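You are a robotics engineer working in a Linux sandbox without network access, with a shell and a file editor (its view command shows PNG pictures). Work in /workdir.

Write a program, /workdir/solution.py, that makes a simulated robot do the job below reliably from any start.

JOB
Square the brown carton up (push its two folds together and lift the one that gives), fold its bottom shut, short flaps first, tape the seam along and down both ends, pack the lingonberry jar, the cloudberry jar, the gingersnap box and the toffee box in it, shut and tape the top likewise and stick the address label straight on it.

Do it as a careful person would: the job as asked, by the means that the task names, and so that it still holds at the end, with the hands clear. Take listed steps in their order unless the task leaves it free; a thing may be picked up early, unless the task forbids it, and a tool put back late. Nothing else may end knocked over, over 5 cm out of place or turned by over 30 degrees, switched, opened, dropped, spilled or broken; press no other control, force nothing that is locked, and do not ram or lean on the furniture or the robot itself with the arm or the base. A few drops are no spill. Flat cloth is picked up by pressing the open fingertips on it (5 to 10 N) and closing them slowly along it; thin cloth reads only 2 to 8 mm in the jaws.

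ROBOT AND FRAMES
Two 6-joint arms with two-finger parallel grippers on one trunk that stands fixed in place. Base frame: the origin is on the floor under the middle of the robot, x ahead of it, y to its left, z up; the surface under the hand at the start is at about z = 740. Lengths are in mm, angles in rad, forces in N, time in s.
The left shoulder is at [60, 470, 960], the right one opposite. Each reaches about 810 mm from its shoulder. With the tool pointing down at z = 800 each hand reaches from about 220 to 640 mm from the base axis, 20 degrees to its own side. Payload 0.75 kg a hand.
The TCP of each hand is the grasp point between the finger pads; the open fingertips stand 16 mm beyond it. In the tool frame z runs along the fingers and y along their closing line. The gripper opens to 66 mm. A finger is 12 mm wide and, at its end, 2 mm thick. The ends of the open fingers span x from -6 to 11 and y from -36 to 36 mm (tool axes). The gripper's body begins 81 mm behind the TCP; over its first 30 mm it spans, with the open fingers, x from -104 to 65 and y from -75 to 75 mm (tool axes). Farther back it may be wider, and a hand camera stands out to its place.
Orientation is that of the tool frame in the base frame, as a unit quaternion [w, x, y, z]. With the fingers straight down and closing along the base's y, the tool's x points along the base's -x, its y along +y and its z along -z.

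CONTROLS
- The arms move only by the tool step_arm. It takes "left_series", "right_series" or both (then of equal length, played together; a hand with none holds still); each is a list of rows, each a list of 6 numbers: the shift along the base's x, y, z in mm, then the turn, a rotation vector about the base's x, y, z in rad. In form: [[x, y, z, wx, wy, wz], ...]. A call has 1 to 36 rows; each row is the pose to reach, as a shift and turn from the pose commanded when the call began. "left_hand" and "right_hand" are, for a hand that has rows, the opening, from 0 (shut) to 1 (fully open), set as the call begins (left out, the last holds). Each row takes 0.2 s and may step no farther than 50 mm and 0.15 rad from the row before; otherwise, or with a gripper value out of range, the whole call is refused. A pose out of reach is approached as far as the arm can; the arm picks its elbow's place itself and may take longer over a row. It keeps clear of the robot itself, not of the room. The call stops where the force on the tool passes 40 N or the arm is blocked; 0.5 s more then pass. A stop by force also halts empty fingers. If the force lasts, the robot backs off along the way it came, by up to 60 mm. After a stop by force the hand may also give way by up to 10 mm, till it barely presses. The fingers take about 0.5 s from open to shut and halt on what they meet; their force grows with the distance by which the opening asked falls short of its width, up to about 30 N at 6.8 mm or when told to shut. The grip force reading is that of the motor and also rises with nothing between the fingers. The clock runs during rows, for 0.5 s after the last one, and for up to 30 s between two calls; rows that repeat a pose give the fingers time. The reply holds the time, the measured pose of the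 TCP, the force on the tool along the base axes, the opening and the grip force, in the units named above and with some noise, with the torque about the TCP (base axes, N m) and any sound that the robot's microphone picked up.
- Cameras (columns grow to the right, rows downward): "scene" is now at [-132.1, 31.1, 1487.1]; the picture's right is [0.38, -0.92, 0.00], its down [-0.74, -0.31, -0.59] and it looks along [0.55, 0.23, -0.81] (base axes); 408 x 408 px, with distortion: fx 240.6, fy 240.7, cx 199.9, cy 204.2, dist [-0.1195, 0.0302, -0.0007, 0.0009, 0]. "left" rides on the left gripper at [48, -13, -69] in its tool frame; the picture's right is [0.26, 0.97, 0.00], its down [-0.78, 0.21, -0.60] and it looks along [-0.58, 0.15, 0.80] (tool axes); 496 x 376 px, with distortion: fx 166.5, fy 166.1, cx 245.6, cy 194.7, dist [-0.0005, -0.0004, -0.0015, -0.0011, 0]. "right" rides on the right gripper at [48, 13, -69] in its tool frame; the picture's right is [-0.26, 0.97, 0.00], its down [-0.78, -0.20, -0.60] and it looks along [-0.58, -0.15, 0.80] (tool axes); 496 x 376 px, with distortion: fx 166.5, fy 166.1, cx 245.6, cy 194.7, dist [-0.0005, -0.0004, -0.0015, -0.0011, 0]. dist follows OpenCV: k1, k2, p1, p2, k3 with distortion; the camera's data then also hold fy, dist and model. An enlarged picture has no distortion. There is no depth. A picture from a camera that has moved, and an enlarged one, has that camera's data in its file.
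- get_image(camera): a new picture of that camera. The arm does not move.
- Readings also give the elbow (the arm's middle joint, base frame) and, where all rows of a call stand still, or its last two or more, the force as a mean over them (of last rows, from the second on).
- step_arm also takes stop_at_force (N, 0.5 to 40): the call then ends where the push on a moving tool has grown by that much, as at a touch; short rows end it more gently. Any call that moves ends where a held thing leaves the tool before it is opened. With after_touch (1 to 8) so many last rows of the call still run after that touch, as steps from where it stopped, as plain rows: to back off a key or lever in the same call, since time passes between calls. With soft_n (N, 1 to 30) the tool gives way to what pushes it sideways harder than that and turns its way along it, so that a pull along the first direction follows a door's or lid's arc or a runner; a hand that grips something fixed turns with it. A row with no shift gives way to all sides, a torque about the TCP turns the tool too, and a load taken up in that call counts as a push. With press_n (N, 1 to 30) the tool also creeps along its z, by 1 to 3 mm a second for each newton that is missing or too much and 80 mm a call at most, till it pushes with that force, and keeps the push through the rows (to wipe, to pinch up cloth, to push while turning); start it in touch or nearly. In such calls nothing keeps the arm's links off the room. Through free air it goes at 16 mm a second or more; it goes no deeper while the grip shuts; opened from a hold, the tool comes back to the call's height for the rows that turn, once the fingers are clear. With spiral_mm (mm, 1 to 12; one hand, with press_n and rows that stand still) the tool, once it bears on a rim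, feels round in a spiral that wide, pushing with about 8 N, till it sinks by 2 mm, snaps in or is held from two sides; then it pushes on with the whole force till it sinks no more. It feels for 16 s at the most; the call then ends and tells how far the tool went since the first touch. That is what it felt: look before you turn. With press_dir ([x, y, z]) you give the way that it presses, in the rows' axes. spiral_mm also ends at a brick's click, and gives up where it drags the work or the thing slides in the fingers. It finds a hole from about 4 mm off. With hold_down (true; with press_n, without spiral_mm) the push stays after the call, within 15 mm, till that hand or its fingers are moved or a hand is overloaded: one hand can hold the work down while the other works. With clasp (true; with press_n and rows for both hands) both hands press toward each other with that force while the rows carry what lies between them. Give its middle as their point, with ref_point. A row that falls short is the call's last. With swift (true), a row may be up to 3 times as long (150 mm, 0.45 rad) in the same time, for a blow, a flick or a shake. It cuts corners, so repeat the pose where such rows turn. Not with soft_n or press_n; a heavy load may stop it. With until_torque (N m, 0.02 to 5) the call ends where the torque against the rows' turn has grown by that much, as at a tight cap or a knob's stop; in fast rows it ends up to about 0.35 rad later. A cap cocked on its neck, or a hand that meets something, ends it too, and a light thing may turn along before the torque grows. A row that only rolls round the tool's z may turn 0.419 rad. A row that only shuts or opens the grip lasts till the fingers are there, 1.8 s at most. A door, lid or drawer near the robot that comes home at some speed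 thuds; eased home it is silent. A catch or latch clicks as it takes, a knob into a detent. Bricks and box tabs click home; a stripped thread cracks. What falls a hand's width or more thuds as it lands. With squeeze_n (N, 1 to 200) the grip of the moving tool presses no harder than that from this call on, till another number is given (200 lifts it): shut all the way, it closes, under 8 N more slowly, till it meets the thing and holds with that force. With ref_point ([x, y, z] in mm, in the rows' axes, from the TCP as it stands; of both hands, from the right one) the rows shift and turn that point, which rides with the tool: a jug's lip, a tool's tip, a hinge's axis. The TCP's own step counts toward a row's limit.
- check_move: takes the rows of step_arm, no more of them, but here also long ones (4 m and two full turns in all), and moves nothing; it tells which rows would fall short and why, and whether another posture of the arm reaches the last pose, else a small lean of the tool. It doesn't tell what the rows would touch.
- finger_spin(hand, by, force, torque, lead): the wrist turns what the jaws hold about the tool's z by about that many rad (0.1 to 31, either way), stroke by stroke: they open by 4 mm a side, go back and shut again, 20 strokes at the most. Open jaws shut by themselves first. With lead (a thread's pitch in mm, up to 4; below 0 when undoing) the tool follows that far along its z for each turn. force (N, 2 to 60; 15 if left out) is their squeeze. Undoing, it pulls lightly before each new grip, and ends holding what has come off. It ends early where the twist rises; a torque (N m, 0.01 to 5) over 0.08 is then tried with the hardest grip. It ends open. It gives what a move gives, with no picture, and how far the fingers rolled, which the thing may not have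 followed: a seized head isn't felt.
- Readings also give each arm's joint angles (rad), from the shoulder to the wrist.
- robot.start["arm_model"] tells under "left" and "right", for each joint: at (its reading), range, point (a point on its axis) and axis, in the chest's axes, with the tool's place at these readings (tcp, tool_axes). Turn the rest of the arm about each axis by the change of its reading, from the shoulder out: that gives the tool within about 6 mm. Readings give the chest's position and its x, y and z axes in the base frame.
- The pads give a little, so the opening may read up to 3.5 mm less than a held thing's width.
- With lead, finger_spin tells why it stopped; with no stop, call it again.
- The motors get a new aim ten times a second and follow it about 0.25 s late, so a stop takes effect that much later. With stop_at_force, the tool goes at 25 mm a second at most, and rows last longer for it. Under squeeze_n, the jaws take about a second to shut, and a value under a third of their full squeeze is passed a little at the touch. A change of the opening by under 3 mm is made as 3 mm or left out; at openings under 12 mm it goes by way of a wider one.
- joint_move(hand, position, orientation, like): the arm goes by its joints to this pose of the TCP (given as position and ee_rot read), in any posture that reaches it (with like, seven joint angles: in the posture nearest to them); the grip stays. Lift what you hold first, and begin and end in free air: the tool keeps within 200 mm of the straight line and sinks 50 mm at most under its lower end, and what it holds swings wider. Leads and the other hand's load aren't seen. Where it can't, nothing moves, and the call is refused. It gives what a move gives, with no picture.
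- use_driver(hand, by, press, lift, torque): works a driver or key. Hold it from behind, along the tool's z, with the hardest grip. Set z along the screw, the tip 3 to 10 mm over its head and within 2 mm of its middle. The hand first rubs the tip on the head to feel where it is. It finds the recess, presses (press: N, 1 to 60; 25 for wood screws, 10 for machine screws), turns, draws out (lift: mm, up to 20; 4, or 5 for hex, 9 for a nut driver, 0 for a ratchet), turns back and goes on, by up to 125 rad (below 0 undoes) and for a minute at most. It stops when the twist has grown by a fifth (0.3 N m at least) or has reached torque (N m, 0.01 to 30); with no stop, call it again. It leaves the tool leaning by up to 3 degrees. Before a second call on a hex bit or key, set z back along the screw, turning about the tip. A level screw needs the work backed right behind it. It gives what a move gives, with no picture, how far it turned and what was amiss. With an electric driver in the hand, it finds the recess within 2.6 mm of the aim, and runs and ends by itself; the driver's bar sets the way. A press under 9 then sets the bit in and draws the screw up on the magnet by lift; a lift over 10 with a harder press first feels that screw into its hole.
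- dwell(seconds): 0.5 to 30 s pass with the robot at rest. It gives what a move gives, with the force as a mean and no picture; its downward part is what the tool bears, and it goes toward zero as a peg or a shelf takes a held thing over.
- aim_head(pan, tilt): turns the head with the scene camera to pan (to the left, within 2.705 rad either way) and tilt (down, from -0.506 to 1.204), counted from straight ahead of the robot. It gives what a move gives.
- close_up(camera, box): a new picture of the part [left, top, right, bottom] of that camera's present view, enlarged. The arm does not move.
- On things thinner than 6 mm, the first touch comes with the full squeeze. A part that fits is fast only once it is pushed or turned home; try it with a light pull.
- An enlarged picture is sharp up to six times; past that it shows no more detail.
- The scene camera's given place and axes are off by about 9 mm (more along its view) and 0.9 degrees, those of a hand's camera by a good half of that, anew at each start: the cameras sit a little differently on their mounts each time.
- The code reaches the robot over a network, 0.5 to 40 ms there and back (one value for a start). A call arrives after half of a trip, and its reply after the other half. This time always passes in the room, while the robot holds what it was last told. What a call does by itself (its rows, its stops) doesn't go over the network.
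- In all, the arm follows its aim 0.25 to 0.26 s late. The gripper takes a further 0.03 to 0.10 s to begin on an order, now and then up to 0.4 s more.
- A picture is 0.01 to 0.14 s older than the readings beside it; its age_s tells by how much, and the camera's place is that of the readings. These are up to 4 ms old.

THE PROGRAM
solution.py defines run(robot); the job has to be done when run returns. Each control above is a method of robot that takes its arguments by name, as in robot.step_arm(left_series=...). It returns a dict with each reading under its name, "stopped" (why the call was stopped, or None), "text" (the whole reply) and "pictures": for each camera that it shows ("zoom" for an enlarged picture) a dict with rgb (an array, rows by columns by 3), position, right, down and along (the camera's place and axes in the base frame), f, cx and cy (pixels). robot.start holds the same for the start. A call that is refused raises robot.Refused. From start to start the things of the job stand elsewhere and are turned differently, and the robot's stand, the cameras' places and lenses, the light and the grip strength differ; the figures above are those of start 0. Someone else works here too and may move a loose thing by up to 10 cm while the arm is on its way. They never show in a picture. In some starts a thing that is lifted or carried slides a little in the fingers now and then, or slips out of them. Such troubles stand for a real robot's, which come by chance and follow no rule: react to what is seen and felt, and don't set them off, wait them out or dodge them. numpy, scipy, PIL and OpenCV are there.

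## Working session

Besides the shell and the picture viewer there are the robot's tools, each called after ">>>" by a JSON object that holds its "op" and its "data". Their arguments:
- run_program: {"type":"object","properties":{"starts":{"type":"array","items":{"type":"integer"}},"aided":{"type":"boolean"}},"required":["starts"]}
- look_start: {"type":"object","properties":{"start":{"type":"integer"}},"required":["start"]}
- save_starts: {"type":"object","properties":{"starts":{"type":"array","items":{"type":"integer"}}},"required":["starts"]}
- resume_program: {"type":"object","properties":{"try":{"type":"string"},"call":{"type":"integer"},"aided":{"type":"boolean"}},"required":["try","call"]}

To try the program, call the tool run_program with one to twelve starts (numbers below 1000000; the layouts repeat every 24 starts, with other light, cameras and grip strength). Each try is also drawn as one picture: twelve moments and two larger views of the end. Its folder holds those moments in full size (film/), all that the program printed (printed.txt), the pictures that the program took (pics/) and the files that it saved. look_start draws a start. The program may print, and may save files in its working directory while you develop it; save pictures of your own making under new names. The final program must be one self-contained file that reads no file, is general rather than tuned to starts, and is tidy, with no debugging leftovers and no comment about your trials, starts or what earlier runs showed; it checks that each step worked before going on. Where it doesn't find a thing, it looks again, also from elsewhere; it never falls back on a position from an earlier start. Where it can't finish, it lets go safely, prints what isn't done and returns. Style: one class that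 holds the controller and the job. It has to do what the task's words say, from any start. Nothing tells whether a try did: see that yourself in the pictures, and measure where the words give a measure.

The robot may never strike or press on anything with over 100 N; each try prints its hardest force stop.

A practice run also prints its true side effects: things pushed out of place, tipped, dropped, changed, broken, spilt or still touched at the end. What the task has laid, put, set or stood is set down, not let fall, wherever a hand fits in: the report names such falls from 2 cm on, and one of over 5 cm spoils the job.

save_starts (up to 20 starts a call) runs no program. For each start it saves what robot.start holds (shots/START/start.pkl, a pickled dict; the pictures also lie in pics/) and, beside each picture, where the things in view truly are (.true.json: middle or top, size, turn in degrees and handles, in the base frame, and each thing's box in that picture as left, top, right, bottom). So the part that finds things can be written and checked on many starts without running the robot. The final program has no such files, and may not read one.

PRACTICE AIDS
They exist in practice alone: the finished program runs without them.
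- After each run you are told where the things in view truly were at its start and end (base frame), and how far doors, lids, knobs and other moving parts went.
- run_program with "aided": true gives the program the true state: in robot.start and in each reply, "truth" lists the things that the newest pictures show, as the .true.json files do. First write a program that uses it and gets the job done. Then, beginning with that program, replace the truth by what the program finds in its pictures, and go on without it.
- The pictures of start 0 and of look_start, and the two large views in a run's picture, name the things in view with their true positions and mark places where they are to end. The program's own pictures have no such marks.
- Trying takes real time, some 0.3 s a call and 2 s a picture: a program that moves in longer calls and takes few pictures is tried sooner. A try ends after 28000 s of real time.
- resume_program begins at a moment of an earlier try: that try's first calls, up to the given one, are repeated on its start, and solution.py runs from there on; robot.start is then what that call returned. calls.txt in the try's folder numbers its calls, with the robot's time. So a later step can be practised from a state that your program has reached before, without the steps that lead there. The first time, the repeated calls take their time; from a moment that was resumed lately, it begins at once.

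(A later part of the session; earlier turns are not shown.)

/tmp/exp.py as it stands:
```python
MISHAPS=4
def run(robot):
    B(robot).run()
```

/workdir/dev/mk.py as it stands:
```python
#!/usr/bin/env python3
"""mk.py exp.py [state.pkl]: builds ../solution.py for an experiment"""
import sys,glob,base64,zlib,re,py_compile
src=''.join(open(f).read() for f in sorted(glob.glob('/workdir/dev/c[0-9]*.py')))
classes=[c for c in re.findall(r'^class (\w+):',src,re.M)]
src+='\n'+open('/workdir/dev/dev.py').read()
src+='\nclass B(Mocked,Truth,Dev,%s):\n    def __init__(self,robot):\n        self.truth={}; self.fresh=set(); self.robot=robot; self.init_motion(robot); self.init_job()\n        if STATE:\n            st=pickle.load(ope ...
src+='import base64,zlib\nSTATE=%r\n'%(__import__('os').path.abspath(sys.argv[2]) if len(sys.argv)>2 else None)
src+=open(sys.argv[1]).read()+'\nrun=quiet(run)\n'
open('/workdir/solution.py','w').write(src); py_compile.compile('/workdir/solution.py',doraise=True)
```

View /workdir/pics/m.png

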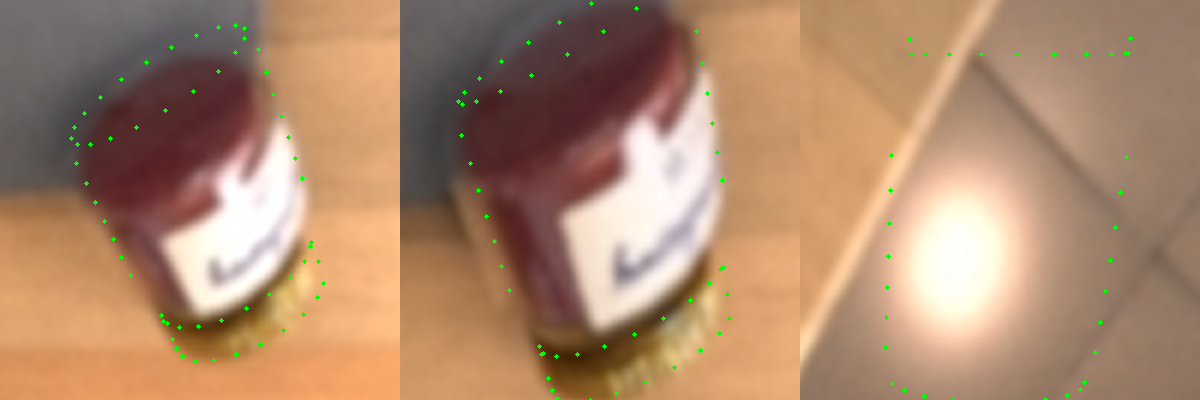

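```bash
cd /workdir/dev; ls; wc -l c*.py; cat go.sh
```

```text
007_start20.pkl
007_start8.pkl
a.txt
a_.py
b.txt
b133.pkl
c0_geom.py
c1_motion.py
c2_cal.py
c3_plan.py
c4_shape.py
c5_job.py
c6_see.py
c7_fit.py
c8_look.py
cal.py
cal125.pkl
cal8.pkl
cd1.py
cl.py
cp.py
cs.py
dev.py
drag16.pkl
drag55.pkl
ds.py
e.sh
e1.py
e10.py
e11.py
e12.py
e13.py
e14.py
e15.py
e16.py
e17.py
e18.py
e19.py
e2.py
e20.py
e21.py
e22.py
e23.py
e24.py
e25.py
e26.py
e27.py
e28.py
e29.py
e3.py
e30.py
e31.py
e32.py
e33.py
e34.py
e35.py
e36.py
e37.py
e4.py
e40.py
e41.py
e5.py
e7.py
e8.py
e9.py
ed.py
f1.py
f10.py
f125.pkl
f2.py
f3.py
f4.py
f5.py
f6.py
f7.py
f8.py
f9.py
final.py
fit.py
folded49.pkl
fr.py
g1.py
g2.py
g3.py
g4.py
go.sh
grip13.pkl
hold36.pkl
hover37.pkl
hs.py
im.py
lay.py
ld.py
le.py
lf.sh
lg.sh
lib.py
lp.py
lq.sh
mall.sh
mid52.pkl
mk.py
mk.sh
mm.sh
mock.py
mont.py
mshow.sh
old
old_c5.txt
p1.py
p10.py
p11.py
p125.pkl
p2.py
p3.py
p4.py
p5.py
p6.py
p7.py
p8.py
p9.py
pk.py
plot.py
pm.py
pre41.pkl
py
q1.py
q2.py
q3.py
q4.py
q5.pkl
q5.py
q6.py
q7.py
q8.py
ready49.pkl
rl.py
ro.py
s125.pkl
sf32.pkl
sf35.pkl
sn.sh
sp.py
sq.py
sq24.pkl
st.py
st137.pkl
st2.py
st3.py
st32.pkl
st4.py
st5.py
st6.py
st7.py
st8.py
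sv.py
t1.py
t125.pkl
t133.pkl
t2.py
t2125.pkl
t3.py
t4.py
t80.pkl
taped40.pkl
tools.py
top.py
top2.py
top37.pkl
tp.py
tr.py
tt.py
tv.py
v1.py
v2.py
vert13.pkl
wi.py
wp.pkl
wp.py
wt.py
x1.py
x2.py
x3.py
xv.py
y1.py
y2.py
y3.py
y4.py
y5.py
y6.py
y7.py
y8.py
z1.py
z10.py
z11.py
z12.py
z13.py
z14.py
z15.py
z16.py
z17.py
z18.py
z2.pkl
z2.py
z3.py
z3_0.pkl
z3_1.pkl
z4.py
z4_0.pkl
z4_1.pkl
z5.py
z6.py
z7.py
z8.py
z9.py
   283 c0_geom.py
   214 c1_motion.py
   150 c2_cal.py
   232 c3_plan.py
   605 c4_shape.py
   685 c5_job.py
   241 c6_see.py
   100 c7_fit.py
   253 c8_look.py
    60 cal.py
     9 cd1.py
    13 cl.py
     7 cp.py
     8 cs.py
  2860 total
#!/bin/bash
# go.sh 'python settings' [state] [exp.py]
(echo "$1"; cat /workdir/dev/${3:-f1.py}) > /tmp/exp.py; cd /workdir/dev; python3 mk.py /tmp/exp.py $2
```

```bash
cd /workdir/dev; cat c8_look.py
```

```text
def sample(view, image, points):
    """What an image that belongs to a view holds at these points."""
    return cv2.remap(image, project(view, points[:, :3])[None].astype(np.float32), None, cv2.INTER_LINEAR)[0]


def leaning(carton):
    """What may have become of a carton that was to be squared up."""
    return [changed(carton, lean=lean) for lean in (2, 20, 35, 50, 65, 88)]


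def open_flaps(carton, flaps):
    """Of these upper flaps, the ones whose angles can be seen."""
    if carton['top'] is None or min(carton['upper']) > 75:
        return ()
    return [k for k in flaps if k in LONG or carton['upper'][0] <= 30]


class Checks:
    PINCH = GUN_PINCH[0], rx(90)        # the gun can slide and swivel in this plane between the jaws
    GUN_EDGES = np.concatenate([circle(40, 8.5, 24.5, 55, 60), circle(40, 8.5, 26, 37.5, 60), polyline((-153, -26, 15), (-153, -10, 15), step=2),
                                *[polyline((-45, y, 13), (-149, y, 13), step=9) for y in (-29, -7)]])

    # ------------------------------------------------------ looking and checking

    def look(self, point, width):
        return self.prepared(self.corrected('scene', self.zoom(point, width)))

    def look_by(self, hand):
        return self.prepared(self.corrected(hand, self.picture(hand)), hand if hand in self.wood else 'scene')

    def views_from_above(self, point):
        """Pictures from the hands, each with the spot that it shows best: of a point, and then of the rest of the table."""
        spots = sorted(itertools.product((330, 560), range(-600, 601, 240)), key=lambda s: math.dist(s, point[:2]))
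        for x, y in [point[:2], *spots]:
            hand, spot = 'left' if y > 0 else 'right', vec(x, y, point[2])
            heading = bearing(spot - shoulder_of(hand))
            ways = ((None, {hand: [raised((spot - back * rz(heading)[:, 0], tool(heading, dip)), z) for z in (height + 5, height)]})
                    for back, height, dip in ((0, 230, 92), (40, 220, 82), (110, 200, 66), (190, 200, 55)))
            with contextlib.suppress(Failed):
                self.begin(self.pick('look from above', ways, 66, self.world['carton'])[2], 66)
                yield self.look_by(hand), spot

    def set_carton(self, carton):
        self.carton = carton
        self.world['carton'] = carton_boxes(carton)

    def set_grasp(self, grasp):
        self.grasp = grasp
        self.held['right'] = [] if grasp is None else placed(grasp, GUN)

    def see_carton(self, *others, flaps=()):
        """Find the carton, which is about as it is thought to be but for the flaps named, or else as in one of the other guesses."""
        guesses, screens, best = [self.carton, *others], self.screens(), (0.35, None)
        for width, reach, swing in ((450, 40, 12), (800, 170, 40), (1300, 400, 90)):
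            view, found = self.look(guesses[0]['frame'][0], width), []
            for guess in guesses:
                found.append(self.fit_carton(view, guess, reach, swing, open_flaps(guess, flaps), screens))
                if found[-1][0] > 0.5:
                    break
            score, carton = max(found, key=lambda f: f[0])
            moved_by = np.linalg.norm(carton['frame'][0] - guesses[0]['frame'][0])
            if width > 450 or moved_by > 70:
                score, carton = self.fit_carton(self.look(carton['frame'][0], 450), carton, 15, 5, open_flaps(carton, flaps), screens)
            self.note_carton(width, score, carton, found)
            if gaps(carton['frame'][0][None, None], self.obstacles('carton', 'board', 'gun', *ITEMS))[0] > 45:
                best = max(best, (score - 0.06 * (moved_by > 200), carton), key=lambda f: f[0])
            if best[0] > (0.45 if moved_by < 15 else 0.48):
                break
        if best[1] is None:
            raise Failed('the carton is not to be seen')
        self.set_carton(changed(best[1], lean=max(best[1]['lean'], 1.5)))

    def carton_fit(self, view, carton, reach, swing):
        """The score and floor frame of the carton, as far as the arms let it be seen; None if they hide it."""
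        edges = carton_edges(carton)
        edges = edges[~hidden(view['position'], edges[:, :3], self.screens() + sheets(carton))]
        if len(edges) < 50:
            return None
        return self.align([(view, (moved(relative(carton['floor'], (np.zeros(3), np.eye(3))), edges), {}))], carton['floor'], reach, swing)

    def confirm_carton(self):
        """With the hands near the carton, check that it still is where it was seen."""
        view = self.look(self.carton['frame'][0], 520)
        found = self.carton_fit(view, self.carton, 6, 2)
        self.note_confirm(view, found)
        if found and found[0] < 0.3 and self.carton_fit(view, self.carton, 110, 25)[0] > found[0] + 0.1:
            raise Failed('the carton has been moved')

    def has_opened(self):
        view = self.look(self.carton['frame'][0], 450)
        scores = [(self.carton_fit(view, changed(self.carton, lean=lean), (50, 15), 10) or (0,))[0] for lean in (30, 35, 40)]
        self.note_opened(view, scores)
        return max(scores) > 0.41

    def seek(self, view, name, frame, reach):
        """The score and frame of a thing near a frame; a jar isn't sought where the other one stands."""
        twin = self.things.get(ITEMS[5 - ITEMS.index(name)]) if 'jar' in name else None
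        if twin:
            lid = project(view, moved(twin, circle(0, 0, 33, 25))[:, :3]).clip(-2000, 2000).astype(np.int32)
            view = {**view, 'layers': {}, **{k: cv2.fillConvexPoly(view[k].copy(), lid, (0, 0, 0)) for k in ('colours', 'edges')}}
        if name in self.fallen:
            return self.align([(view, marks_of_fallen_jar((view['position'] - frame[0]) @ frame[1]))], frame, reach, 12)
        return self.align([(view, marks_of(name))], frame, reach, 0 if 'jar' in name else min(90, 6 + reach / 3))

    def resting(self, view, name, frame):
        """An item's frame, moved along the line of sight till the item rests on the table or on the board."""
        level = TABLE + 8 * (gaps(vec(*frame[0][:2], TABLE + 4)[None, None], self.world['board'])[0] < 0)
        return on_level(view, project(view, frame[0]), level + SIZES[name][1 if name in self.fallen else 2] / 2)[0], frame[1]

    def see(self, name):
        """Look for a thing where it was, then farther round, and then with the hands, which also see a jar that has fallen over."""
        def views():
            for width, reach in ((260, 15), (600, 150), (1400, 600)):
                yield self.look(old[0], width + 2 * size), old[0], reach, False
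            for view, spot in self.views_from_above(old[0]):
                for fallen in (False, True)[:1 + ('jar' in name)]:
                    yield view, spot, 170, fallen
            self.park(*HANDS)

        old = self.things.get(name) or (vec(450, 0, TABLE + THINGS[name][0]), rz(THINGS[name][1]))
        size, fixtures = np.abs(marks_of(name)[0][:, :2]).max(), self.world.get('tub', []) + self.world.get('leaflet', [])
        for view, middle, reach, fallen in views():
            self.fallen = self.fallen - {name} | ({name} if fallen else set())
            found = [self.seek(view, name, (middle, old[1] @ rz(yaw)), reach) for yaw in range(0, 1 + 340 * fallen, 24)]
            if name in ITEMS:
                found = [(score, self.resting(view, name, frame)) for score, frame in found]
            if reach > 15:
                view = view if reach == 170 else self.look(found[0][1][0], 260 + 2 * size)
                found = [self.seek(view, name, frame, 12) for _, frame in found]
            score, frame = max(found, key=lambda f: f[0])
            self.note_thing(name, 'see%d' % reach + 'f' * fallen, view, score, frame)
            if score > (0.38 if reach == 15 and np.linalg.norm(frame[0] - old[0]) < 8 else 0.45) and gaps(frame[0][None, None], fixtures)[0] > 15:
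                return self.set_thing(name, frame)
        self.fallen.discard(name)
        raise Failed(f'the {name} is not to be seen')

    def confirm(self, name, hand=None, shift=0.0):
        """With a hand near a thing, check that it still is where it was seen; gives the small shift that is left."""
        old, score = self.things[name], 0.0
        if hand:
            view = self.look_by(hand)
            score, frame = self.seek(view, name, old, 10)
            self.note_thing(name, 'confirm', view, score, frame)
            if score > 0.4:
                return frame[0] - old[0]
            if self.seek(view, name, old, 110)[0] > max(0.45, score + 0.1):
                raise Failed(f'the {name} has been moved')
        view = self.look(old[0], 400)
        there, elsewhere = (self.seek(view, name, old, reach)[0] for reach in (10, 120))
        if max(score, there) < 0.28 or elsewhere > max(0.4, there + 0.1):
            raise Failed(f'the {name} is no longer where it was seen')
        return shift

    def see_grasp(self, from_head=False):
        """See how the tape gun lies in the hand."""
        if self.width('right') < HANDLE - 8:
            raise Failed('the tape gun has slipped out')
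        gun, back = within(self.pose('right'), self.grasp), relative(self.PINCH, (np.zeros(3), np.eye(3)))
        view, edges = self.look_by('right'), moved(back, self.GUN_EDGES)
        points = moved(gun, self.GUN_EDGES)[:, :3]
        shown = (project(view, points).min(axis=1) > 5) & ((points - view['position']) @ view['along'] > 10)
        sights = [(view, (edges[shown], {}))] + ([(self.look(gun[0], 400), (edges, {}))] if from_head else [])
        for swing in (20, 50):
            score, frame = self.align(sights, within(gun, self.PINCH), (16, 10), swing)
            self.note_grasp(score, relative(self.pose('right'), within(frame, back)), view)
            if score > 0.38:
                return self.set_grasp(relative(self.pose('right'), within(frame, back)))
        return None

    def shows_tape(self, view, strip):
        """Whether the points of a strip, in the carton's floor frame, are yellower than the card on its two sides."""
        def hue(y):
            return sample(view, view['colours'], self.carton['floor'][0] + (np.array(strip) + vec(0, y, 0)) @ self.carton['floor'][1].T)[:, 2]

        gains = np.max([hue(-6), hue(6)], axis=0) - np.median([hue(-52), hue(52)])
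        self.note_tape(view, gains)
        return gains.min() > 0.17

    def is_taped(self):
        """Whether the tape lies along the seam and down both ends; the head can't see the right one."""
        top, floor = self.carton['top'], self.carton['floor']
        view = self.look(self.carton['frame'][0], 380)
        if not self.shows_tape(view, [(x, 0, top) for x in range(-90, 91, 20)]):
            return False
        self.set_carton(self.with_flaps(90, LONG + SHORT))
        left, right = ([(x, 0, top - z) for z in (12, 21, 30)] for x in (-END, END))
        if not self.shows_tape(view, left):
            return False
        ways = ((a, {'right': [within(floor, (vec(END + 130 * cos(a), 130 * sin(a), top + z), tool(a + 180, 62))) for z in (110, 100)]})
                for a in (-40, -25, -55, -10))
        self.begin(self.pick('look at the tape', ways, 66, carton_boxes(self.carton))[2], 66)
        view = self.look_by('right')
        self.park('right')
        return self.shows_tape(view, right) or self.tries['tape', top] > 1

    def is_packed(self, name, view):
        """Whether an item that was let go in the carton shows there, or else nowhere outside it."""
        score = self.seek(view, name, self.things[name], 30)[0]
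        self.note_packed(name, score)
        if score < 0.35:
            with contextlib.suppress(Failed):
                self.see(name)
        return (np.abs(relative(self.carton['floor'], self.things[name])[0][:2]) < (100, 70)).all()

    def feeder_is_bare(self):
        label = self.things['label']
        view = self.look(label[0], 300)
        white = sample(view, self.layer(view, 'white', 2), moved(label, rectangle(-34, -25, 34, 53, 0))).mean()
        self.note_feeder(view, white)
        return white < 0.45

    def see_label_slip(self, key):
        """How far the label's pinched end has shifted and turned in the left hand's fingers."""
        def edges(values):
            return moved(within(frame, (values[:3], rz(values[3]) @ rx(values[4]))), hanging_label(20 + values[5], 21 + values[6]))

        end = carrier(self.pose('left'), self.label_grasp(*key))
        view, values = self.look(end[0] + 40 * end[1][:, 0], 400), np.zeros(7)
        (_, frame), roll = max(((self.align([(view, (moved((np.zeros(3), rx(a)), hanging_label(20, 21)), {}))], end, 7, 22), a)
                                for a in (0, -6, 6, 12)), key=lambda found: found[0][0])
        values[4] = roll
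        for size in (1.0, 0.6):
            score, more = self.polish([(view, slice(None))], lambda v: edges(values + v), size * vec(3, 3, 1.5, 3, 4, 4, 5), 0.3)
            values = values + more
        slip = relative(end, within(frame, (values[:3], rz(values[3]))))
        self.note_slip(view, score, slip, values)
        return (slip[0][1], yaw_of(slip)) if score > 0.6 else (0.0, 0.0)

    def find_label(self):
        view = self.look(self.carton['frame'][0], 380)
        marks = rectangle(-57, -38, 57, 38, 0, 8), {'white': rectangle(-53, -34, 53, 34, 0, 20)}
        score, frame = self.align([(view, marks)], within(self.carton['floor'], (vec(0, LABEL_PLACE, UPRIGHT), np.eye(3))), 45, 30)
        self.note_label(view, score, frame)
        return score > 0.45

    def take_stock(self):
        """After a mishap: see where everything is now, and plan anew round what has moved."""
        before = {**self.things, 'carton': self.carton['floor']}
        top, others, flaps = self.carton['top'], self.aimed_at, ()
        if top is None and not self.taped:
            others = others + leaning(self.carton)
        elif top is not None and top not in self.taped:
            others, flaps = others + [self.with_flaps(0, LONG), self.with_flaps(48, LONG), self.with_flaps(90, LONG + SHORT)], LONG + SHORT
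        self.see_carton(*others, flaps=flaps)
        for name in ('gun', 'label', *self.unpacked()):
            with contextlib.suppress(Failed):
                self.see(name)
        if self.tries['tape', top] and top not in self.taped and self.carton['top'] == top and self.is_taped():
            self.taped.add(top)
        for name, frame in {**self.things, 'carton': self.carton['floor']}.items():
            if np.linalg.norm(frame[0] - before[name][0]) > 15:
                self.places = {k: v for k, v in self.places.items() if k == 'gun' or (k != 'flat' and name == 'carton')}
```

```bash
cd /workdir/dev; cat c6_see.py; cat z18.py
```

```text
# Colours as logarithms beside the table's wood: lightness, red over green and green over blue, and how far they may stray.
HUES = {'card': ((-0.12, -0.01, -0.03), (0.35, 0.09, 0.14)), 'blue': ((-0.35, -0.58, -0.74), (0.5, 0.22, 0.25)),
        'green': ((-0.25, -0.5, -0.12), (0.5, 0.15, 0.2)), 'gold': ((-0.15, 0.03, 0.57), (0.6, 0.1, 0.25), (0.2, -0.17, 0.2), (0.3, 0.08, 0.25)),
        'white': ((0.58, -0.24, -0.32), (0.3, 0.12, 0.18)), 'dark': ((-0.35, -0.28, -0.39), (0.35, 0.1, 0.14)),
        'tape': ((-0.38, 0.18, 0.42), (0.45, 0.1, 0.22))}
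GLARE = 249         # pixel values from here up may have been cut off
# The height of each thing's frame above the table, and the turns in which it is sought.
THINGS = {'carton': (0, -90, 50), 'gun': (GUN_HEIGHT, 0, 60), 'label': (75, -90, 50), 'leaflet': (0, -90, 40), 'tub': (0, 0, 30),
          **{name: (8 + SIZES[name][2] / 2, 0, 90 * ('box' in name)) for name in ITEMS}, 'board': (4, 0, 90)}
BULK = {'gun': GUN, 'label': [block((-60, -35, -75), (60, 85, 0)), block((-38, -57, -2), (38, 0, 0))],
        'leaflet': placed((np.zeros(3), rx(-15)), [block((-215, 0, 0), (215, 20, 280))]),
        'tub': [block((-135, -85, 0), (135, 85, 85))], 'board': [block((-110, -85, -4), (110, 85, 4))]}


def polyline(*corners, step=12.0):
    """Points along edges, each with the edge's direction."""
    lines = []
    for a, b in zip(np.array(corners, float), np.array(corners[1:], float)):
        count = math.ceil(np.linalg.norm(b - a) / step)
        lines += [np.r_[a + (b - a) * (k + 0.5) / count, unit(b - a)] for k in range(count)]
    return np.array(lines)


def rectangle(x0, y0, x1, y1, z, step=12.0):
    return polyline((x0, y0, z), (x1, y0, z), (x1, y1, z), (x0, y1, z), (x0, y0, z), step=step)


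def circle(x, y, z, radius, count=20):
    return np.array([(x + radius * cos(a), y + radius * sin(a), z, -sin(a), cos(a), 0) for a in np.arange(count) * 360 / count])


def box_edges(box, step):
    middle, axes, (x, y, z) = box
    edges = np.concatenate([rectangle(-x, -y, x, y, -z, step), rectangle(-x, -y, x, y, z, step)]
                           + [polyline((u, v, -z), (u, v, z), step=step) for u in (-x, x) for v in (-y, y)])
    return moved((middle, axes), edges)


def moved(frame, edges):
    return np.hstack([frame[0] + edges[:, :3] @ frame[1].T, edges[:, 3:] @ frame[1].T])


def hidden(eye, points, boxes):
    """Which points lie behind boxes, seen from the eye."""
    behind = np.zeros(len(points), bool)
    for middle, axes, half in boxes:
        start, way = (eye - middle) @ axes, (points - eye) @ axes + 1e-9
        a, b = (-half - start) / way, (half - start) / way
        enter, leave = np.minimum(a, b).max(axis=1), np.minimum(np.maximum(a, b).min(axis=1), 1)
        behind |= (leave - np.maximum(enter, 0)) * np.linalg.norm(way, axis=1) > 1.0
    return behind


def marks_of(name):
    """How a thing looks from above, in its own frame: its edges, and spots by their hue."""
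    if 'jar' in name:
        return circle(0, 0, 33, 21.7), {'gold': np.r_[circle(0, 0, 33, 16, 8), circle(0, 0, 33, 6, 3)]}
    if 'box' in name:
        x, y, z = SIZES[name] / 2
        return (np.r_[rectangle(-x, -y, x, y, z, 9), rectangle(-0.84 * x, -0.72 * y, 0.84 * x, 0.72 * y, z, 16)],
                {'blue' if 'ginger' in name else 'green': rectangle(-0.92 * x, -0.86 * y, 0.92 * x, 0.86 * y, z, 14)})
    if name == 'board':
        return rectangle(-110, -85, 110, 85, 4, 16), {'dark': rectangle(-103, -78, 103, 78, 4, 30)}
    if name == 'label':
        return (np.r_[rectangle(-38, -57, 38, 57, 0), polyline((-60, -30, 0), (-60, 85, 0), (60, 85, 0), (60, -30, 0), step=18)],
                {'white': rectangle(-34, -53, 34, 53, 0, 30), 'dark': polyline((-50, -25, 0), (-50, 72, 0), (50, 72, 0), (50, -25, 0), step=25)})
    if name == 'gun':
        return (np.r_[circle(40, 8.5, 25, 54), circle(40, 8.5, 26, 35), polyline((-150, -29, 15), (-20, -29, 15)), polyline((-150, -7, 15), (-20, -7, 15))],
                {'tape': circle(40, 8.5, 25, 45, 10), 'blue': np.r_[circle(40, 8.5, 26, 24, 6), polyline((-150, -18, 18), (-20, -18, 18), step=15)]})
    if name == 'leaflet':
        back = rx(75)
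        return (moved((np.zeros(3), back), polyline((-210, 120, 0), (-210, 0, 0), (210, 0, 0), (210, 120, 0), step=20)),
                {'white': moved((np.zeros(3), back), polyline((-190, 110, 0), (-190, 22, 0), (190, 22, 0), (190, 110, 0), step=30))})
    if name == 'tub':
        return rectangle(-130, -80, 130, 80, 66, 20), {'white': polyline((120, 80, 40), (-130, 80, 40), (-130, -70, 40), step=25)}
    slots = [polyline((x, s * 55, 12), (x, s * 120, 12), step=9) for x in (37.5, 42.5) for s in (1, -1)]
    return (np.concatenate([polyline((40, 119, 12), (-98, 119, 7), (-98, -119, 7), (40, -119, 12), (238, -119, 12), (238, 119, 12), (40, 119, 12), step=16), *slots]),
            {'card': np.r_[rectangle(-85, -105, 225, 105, 10, 60), rectangle(-30, -25, 170, 25, 10, 70)]})


def marks_of_fallen_jar(eye):
    """How a jar looks that lies with its lid along x, for an eye at a place in that frame."""
    def shown(z, radius, least):
        rim = circle(0, 0, z, radius)
        return rim[rim[:, 1] > least]

    side, ahead = unit(np.cross(eye, (1, 0, 0))), unit(eye)[0]
    frame = np.zeros(3), np.column_stack([side, np.cross((1, 0, 0), side), (1, 0, 0)])
    sides = [polyline((s * radius, 0, a), (s * radius, 0, b), step=6) for s in (1, -1) for radius, a, b in ((24.5, -28, 10), (21.7, 21, 33))]
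    edges = np.concatenate([*sides, shown(33, 21.7, -30 * (ahead > 0.2)), shown(22, 21.7, 0), shown(-31, 23, -30 * (ahead < -0.2))])
    return moved(frame, edges), {'gold': moved(frame, shown(27.5, 21.7, 9))}


class Sight:
    MAP_ORIGIN, MAP_STEP, MAP_SIZE = vec(900, 720, TABLE), 1.5, (510, 1120)

    # ----------------------------------------------------------------- sight

    def prepared(self, view, camera='scene'):
        """A view without distortion, with its colours beside the wood's and with the directions of its edges."""
        rgb = view['rgb']
        if 'dist' in view:
            matrix = np.array([[view['f'], 0, view['cx']], [0, view['fy'], view['cy']], [0, 0, 1]])
            rgb = cv2.undistort(rgb, matrix, np.array(view['dist'], float))
        wood, (red, green, blue) = self.wood[camera], np.moveaxis(np.log(rgb + np.float32(10)), 2, 0)
        red = np.where(rgb[..., 0] < GLARE, red, np.maximum(red, green + np.minimum(0.8 * (green - blue), wood[0] - wood[1])))
        colours = ((np.dstack([red, green, blue]) - wood) @ np.array([[1 / 3, 1, 0], [1 / 3, -1, 1], [1 / 3, 0, -1]])).astype(np.float32)
        smooth = cv2.GaussianBlur(colours, (0, 0), 0.9)
        gx, gy = (cv2.Sobel(smooth, -1, *order) * np.float32((1, 1.6, 1)) / 8 for order in ((1, 0), (0, 1)))
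        xx, yy, xy = (gx * gx).sum(axis=2), (gy * gy).sum(axis=2), (gx * gy).sum(axis=2)
        edges = np.dstack([yy - xx, -2 * xy]) / (cv2.GaussianBlur(xx + yy, (0, 0), 2) + 0.02**2)[..., None]
        return {**{k: v for k, v in view.items() if k != 'dist'}, 'rgb': rgb, 'colours': smooth, 'edges': edges / 2, 'layers': {},
                'lightest': np.float32((math.log(GLARE + 10) - wood.mean(), 9, 9))}

    @staticmethod
    def layer(view, name, blur):
        """The view's edges, or its likeness to a hue, blurred by so many pixels."""
        blur = 1.4 ** round(math.log(max(blur, 0.5), 1.4))
        if (name, blur) not in view['layers']:
            if name == 'edges':
                plain = view['edges'] * math.hypot(1, blur / 1.3)
            else:
                plain = np.max([np.exp(-0.5 * (((view['colours'] - np.minimum(middle, view['lightest'])) / spread)**2).sum(axis=2))
                                for middle, spread in np.reshape(np.float32(HUES[name]), (-1, 2, 3))], axis=0)
            view['layers'][name, blur] = cv2.GaussianBlur(plain, (0, 0), blur)
        return view['layers'][name, blur]

    def likeness(self, view, marks, origins, axes, coarse=0.0):
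        """How well marks that are placed at each of the frames fit the view: about 1 at best, and 0 by chance."""
        camera = np.array([view['f'] * view['right'] + view['cx'] * view['along'],
                           view.get('fy', view['f']) * view['down'] + view['cy'] * view['along'], view['along']])
        turned, shift = (camera @ axes).astype(np.float32), ((origins - view['position']) @ camera.T).astype(np.float32)[..., None]
        blur = 0.45 * coarse * view['f'] / np.median(shift[:, 2])

        def read(name, points, blur):
            u, v, w = np.moveaxis(turned @ points[:, :3].T.astype(np.float32) + shift, 1, 0)
            w = np.maximum(w, 1)
            u, v = u / w, v / w
            return u, v, cv2.remap(self.layer(view, name, blur), u, v, cv2.INTER_LINEAR)

        edges, spots = marks
        u, v, seen = read('edges', edges, blur)
        du, dv, dw = np.moveaxis(turned @ edges[:, 3:].T.astype(np.float32), 1, 0)
        du, dv = du - u * dw, dv - v * dw
        score = np.clip((seen[..., 0] * (du * du - dv * dv) + seen[..., 1] * 2 * du * dv) / (du * du + dv * dv + 1e-6), -0.2, 1).mean(axis=1)
        if not spots:
            return score
        return 0.5 * score + 0.5 * np.mean([read(hue, points, blur / 3)[2].mean(axis=1) for hue, points in spots.items()], axis=0)

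    def align(self, sights, frame, reach, swing):
        """Shift a frame in its plane by up to `reach` and turn it by up to `swing` degrees, till the marks of each
        (view, marks) fit best: the score and the frame."""
        radius = max(np.linalg.norm(marks[0][:, :2], axis=1).max() for _, marks in sights)
        step = min(np.clip(radius / 9, 6, 16), max(np.max(reach) / 8, 3))
        steps = vec(step, step, math.degrees(step / radius) * (swing > 0))
        limits = np.r_[np.broadcast_to(reach, 2), swing]
        moves = np.stack(np.meshgrid(*[np.linspace(-m, m, 1 + 2 * math.ceil(m / max(s, 1e-6))) for m, s in zip(limits, steps)]), -1).reshape(-1, 3)
        around = np.array(list(itertools.product((-1, 0, 1), repeat=3)))
        for keep in (150, 60, 25, 10, 4, 2, 1):
            scores = np.concatenate([np.mean([self.likeness(view, marks, frame[0] + part[:, :2] @ frame[1][:, :2].T, frame[1] @ rz(part[:, 2]), steps[0])
                                              for view, marks in sights], axis=0) for part in np.array_split(moves, 1 + len(moves) // 4000)])
            best = np.argsort(-scores)[:keep]
            score, move = scores[best[0]], moves[best[0]]
            steps = steps / 2
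            moves = np.unique((moves[best, None] + around * steps).reshape(-1, 3).round(3), axis=0)
        return float(score), within(frame, (vec(*move[:2], 0), rz(move[2])))

    def map_grid(self):
        v, u = np.mgrid[:self.MAP_SIZE[0], :self.MAP_SIZE[1]]
        return self.MAP_ORIGIN - self.MAP_STEP * np.dstack([v, u, 0 * u])

    @staticmethod
    def mosaic(views, grid):
        rgb = np.zeros(grid.shape, np.uint8)
        for view in views:
            part = resample(view, grid)
            seen = cv2.erode(part.max(axis=2), np.ones((5, 5), np.uint8)) > 0
            rgb[seen] = part[seen]
        return rgb

    def chart(self, views):
        """Pictures that were taken from one place, put together as the view of a camera that looks straight down."""
        eye = views[0]['position']
        row, column, height = (self.MAP_ORIGIN - eye) / self.MAP_STEP
        return {'rgb': self.mosaic(views, self.map_grid()), 'position': eye, 'right': vec(0, -1, 0), 'down': vec(-1, 0, 0),
                'along': -UP, 'f': -height, 'cx': column, 'cy': row}

    def wood_colour(self, pictures):
        """Where it glares, the wood is as much redder than green as it is elsewhere."""
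        pixels = np.concatenate([rgb[self.grain(rgb)[1] > 0] for rgb in pictures])
        red, green, blue = np.log(pixels + np.float32(10)).T
        glaring = pixels[:, 0] >= GLARE
        red[glaring] = np.maximum(red, green + np.median((red - green)[~glaring]))[glaring]
        return np.median([red, green, blue], axis=1)

    def zoom(self, point, width):
        """An enlarged picture from the head, of so many mm round a point."""
        view = self.corrected('scene', self.overview)
        half = min(200, width / 2 * view['f'] / np.linalg.norm(point - view['position']))
        u, v = np.clip(project(view, point)[0], half + 1, view['rgb'].shape[0] - 1 - half)
        return self.enlarged('scene', (u - half, v - half, u + half, v + half))

    def table_pictures(self):
        return [self.zoom(vec(440, y, TABLE), width) for y, width in ((-100, 1500), (-450, 560), (370, 540), (-40, 500))]

    def locate(self, view, name):
        """The score and frame of a thing, wherever it is on the table; a jar isn't sought where the other one stands."""
        height, yaw, swing = THINGS[name]
        if name == ITEMS[3] and ITEMS[2] in self.things:
            u, v = project(view, self.things[ITEMS[2]][0] + 33 * UP)[0].astype(int)
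            view = {**view, 'colours': cv2.circle(view['colours'].copy(), (u, v), 25, (0, 0, 0), -1), 'layers': {}}
        middle, reach = vec(500, -130), (730, 300) if yaw else (300, 730)
        if name in ITEMS[2:] + ('board',) and self.things.keys() & ITEMS:
            middle, reach = np.mean([self.things[n][0][:2] for n in self.things.keys() & ITEMS], axis=0), 30 if name == 'board' else 230
        return self.align([(view, marks_of(name))], (vec(*middle, TABLE + height), rz(yaw)), reach, swing)

    def find_table_edge(self, view):
        """Nothing may be set down nearer than where the wood begins, if that is in sight."""
        wooden = (np.abs(view['colours'][:, 300:800, 1:]) < (0.1, 0.15)).all(axis=2).mean(axis=1) > 0.3
        edge = self.MAP_ORIGIN[0] - self.MAP_STEP * np.flatnonzero(np.convolve(wooden, np.ones(21), 'same') > 10.5)[-1]
        self.world['gap'] = [block((0, -900, 0), (edge, 900, TABLE + 2))] if edge > 235 else []

    def set_thing(self, name, frame):
        self.things[name] = frame
        if name == 'carton':
            self.set_carton(lying_carton(*frame[0][:2], yaw_of(frame), 2.0))
        else:
            self.world[name] = item_boxes(name, frame) if name in ITEMS else placed(frame, BULK[name])

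    def survey(self, pictures):
        """Find everything on the table."""
        view = self.chart([self.corrected('scene', p) for p in pictures])
        self.wood.setdefault('scene', self.wood_colour([view['rgb'][150:430, 320:900]]))
        view = self.prepared(view)
        self.find_table_edge(view)
        for name in THINGS:
            score, frame = self.locate(view, name)
            self.note(name, score, frame)
            if score > (0.2 if name == 'board' else 0.4):
                self.set_thing(name, frame)
import sys,glob,pickle,runpy,numpy as np,cv2,time
exec(open('z9.py').read().split("def replay")[0])
D='/workdir/runs/123_start196/'; name='lingonberry jar'; ims=[]
for n in (431,433,435):
    d=pickle.load(open(D+'d%d_thing.pkl'%n,'rb')); b=B(R()); b.__dict__.update(pickle.load(open(D+'at445.pkl','rb'))); v=b.prepared(d['view'],'left'); b.fallen={name}; t=time.time()
    found=[b.seek(v,name,(vec(380,371,781),rz(y)),170) for y in range(0,341,24)]
    found=[b.seek(v,name,b.resting(v,name,f),12) for _,f in found]; found.sort(key=lambda f:-f[0])
    print(n,v['position'].round(),[('%.2f'%s,f[0].round(),round(yaw_of(f))) for s,f in found[:4]],d['truth'][name]['centre'],'%.1f'%(time.time()-t))
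    f=found[0][1]; m=marks_of_fallen_jar((v['position']-f[0])@f[1]); print('  edges',b.align([(v,(m[0],{}))],f,1,0)[0],sample(v,v['colours'],moved(f,m[1]['gold'])).round(2).tolist())
    im=cv2.resize(v['rgb'],None,fx=6,fy=6,interpolation=cv2.INTER_CUBIC)
    for u,w in (project(v,moved(f,m[0])[:,:3])*6+2.5).astype(int): cv2.circle(im,(u,w),2,(0,255,0),-1)
    u,w=(project(v,f[0])[0]*6).astype(int).clip(200,2000); ims.append(im[w-200:w+200,u-200:u+200])
cv2.imwrite('/workdir/pics/m.png',np.hstack(ims)[...,::-1])
b.things[name]=f=(vec(422,413,770),rz(20)); t=time.time(); print(b.righting_way(name),time.time()-t)
for p in((422,413),(330,200),(300,30),(430,100)):
    out=[]
    for yaw in range(0,360,30):
        b.things[name]=(vec(*p,770),rz(yaw)); r,c=b.righting_way(name); out.append('%.0f%s'%(r,'%s%d/%d'%(c[0][0],c[1],c[2]) if c else '-'))
    print(p,*out)
```

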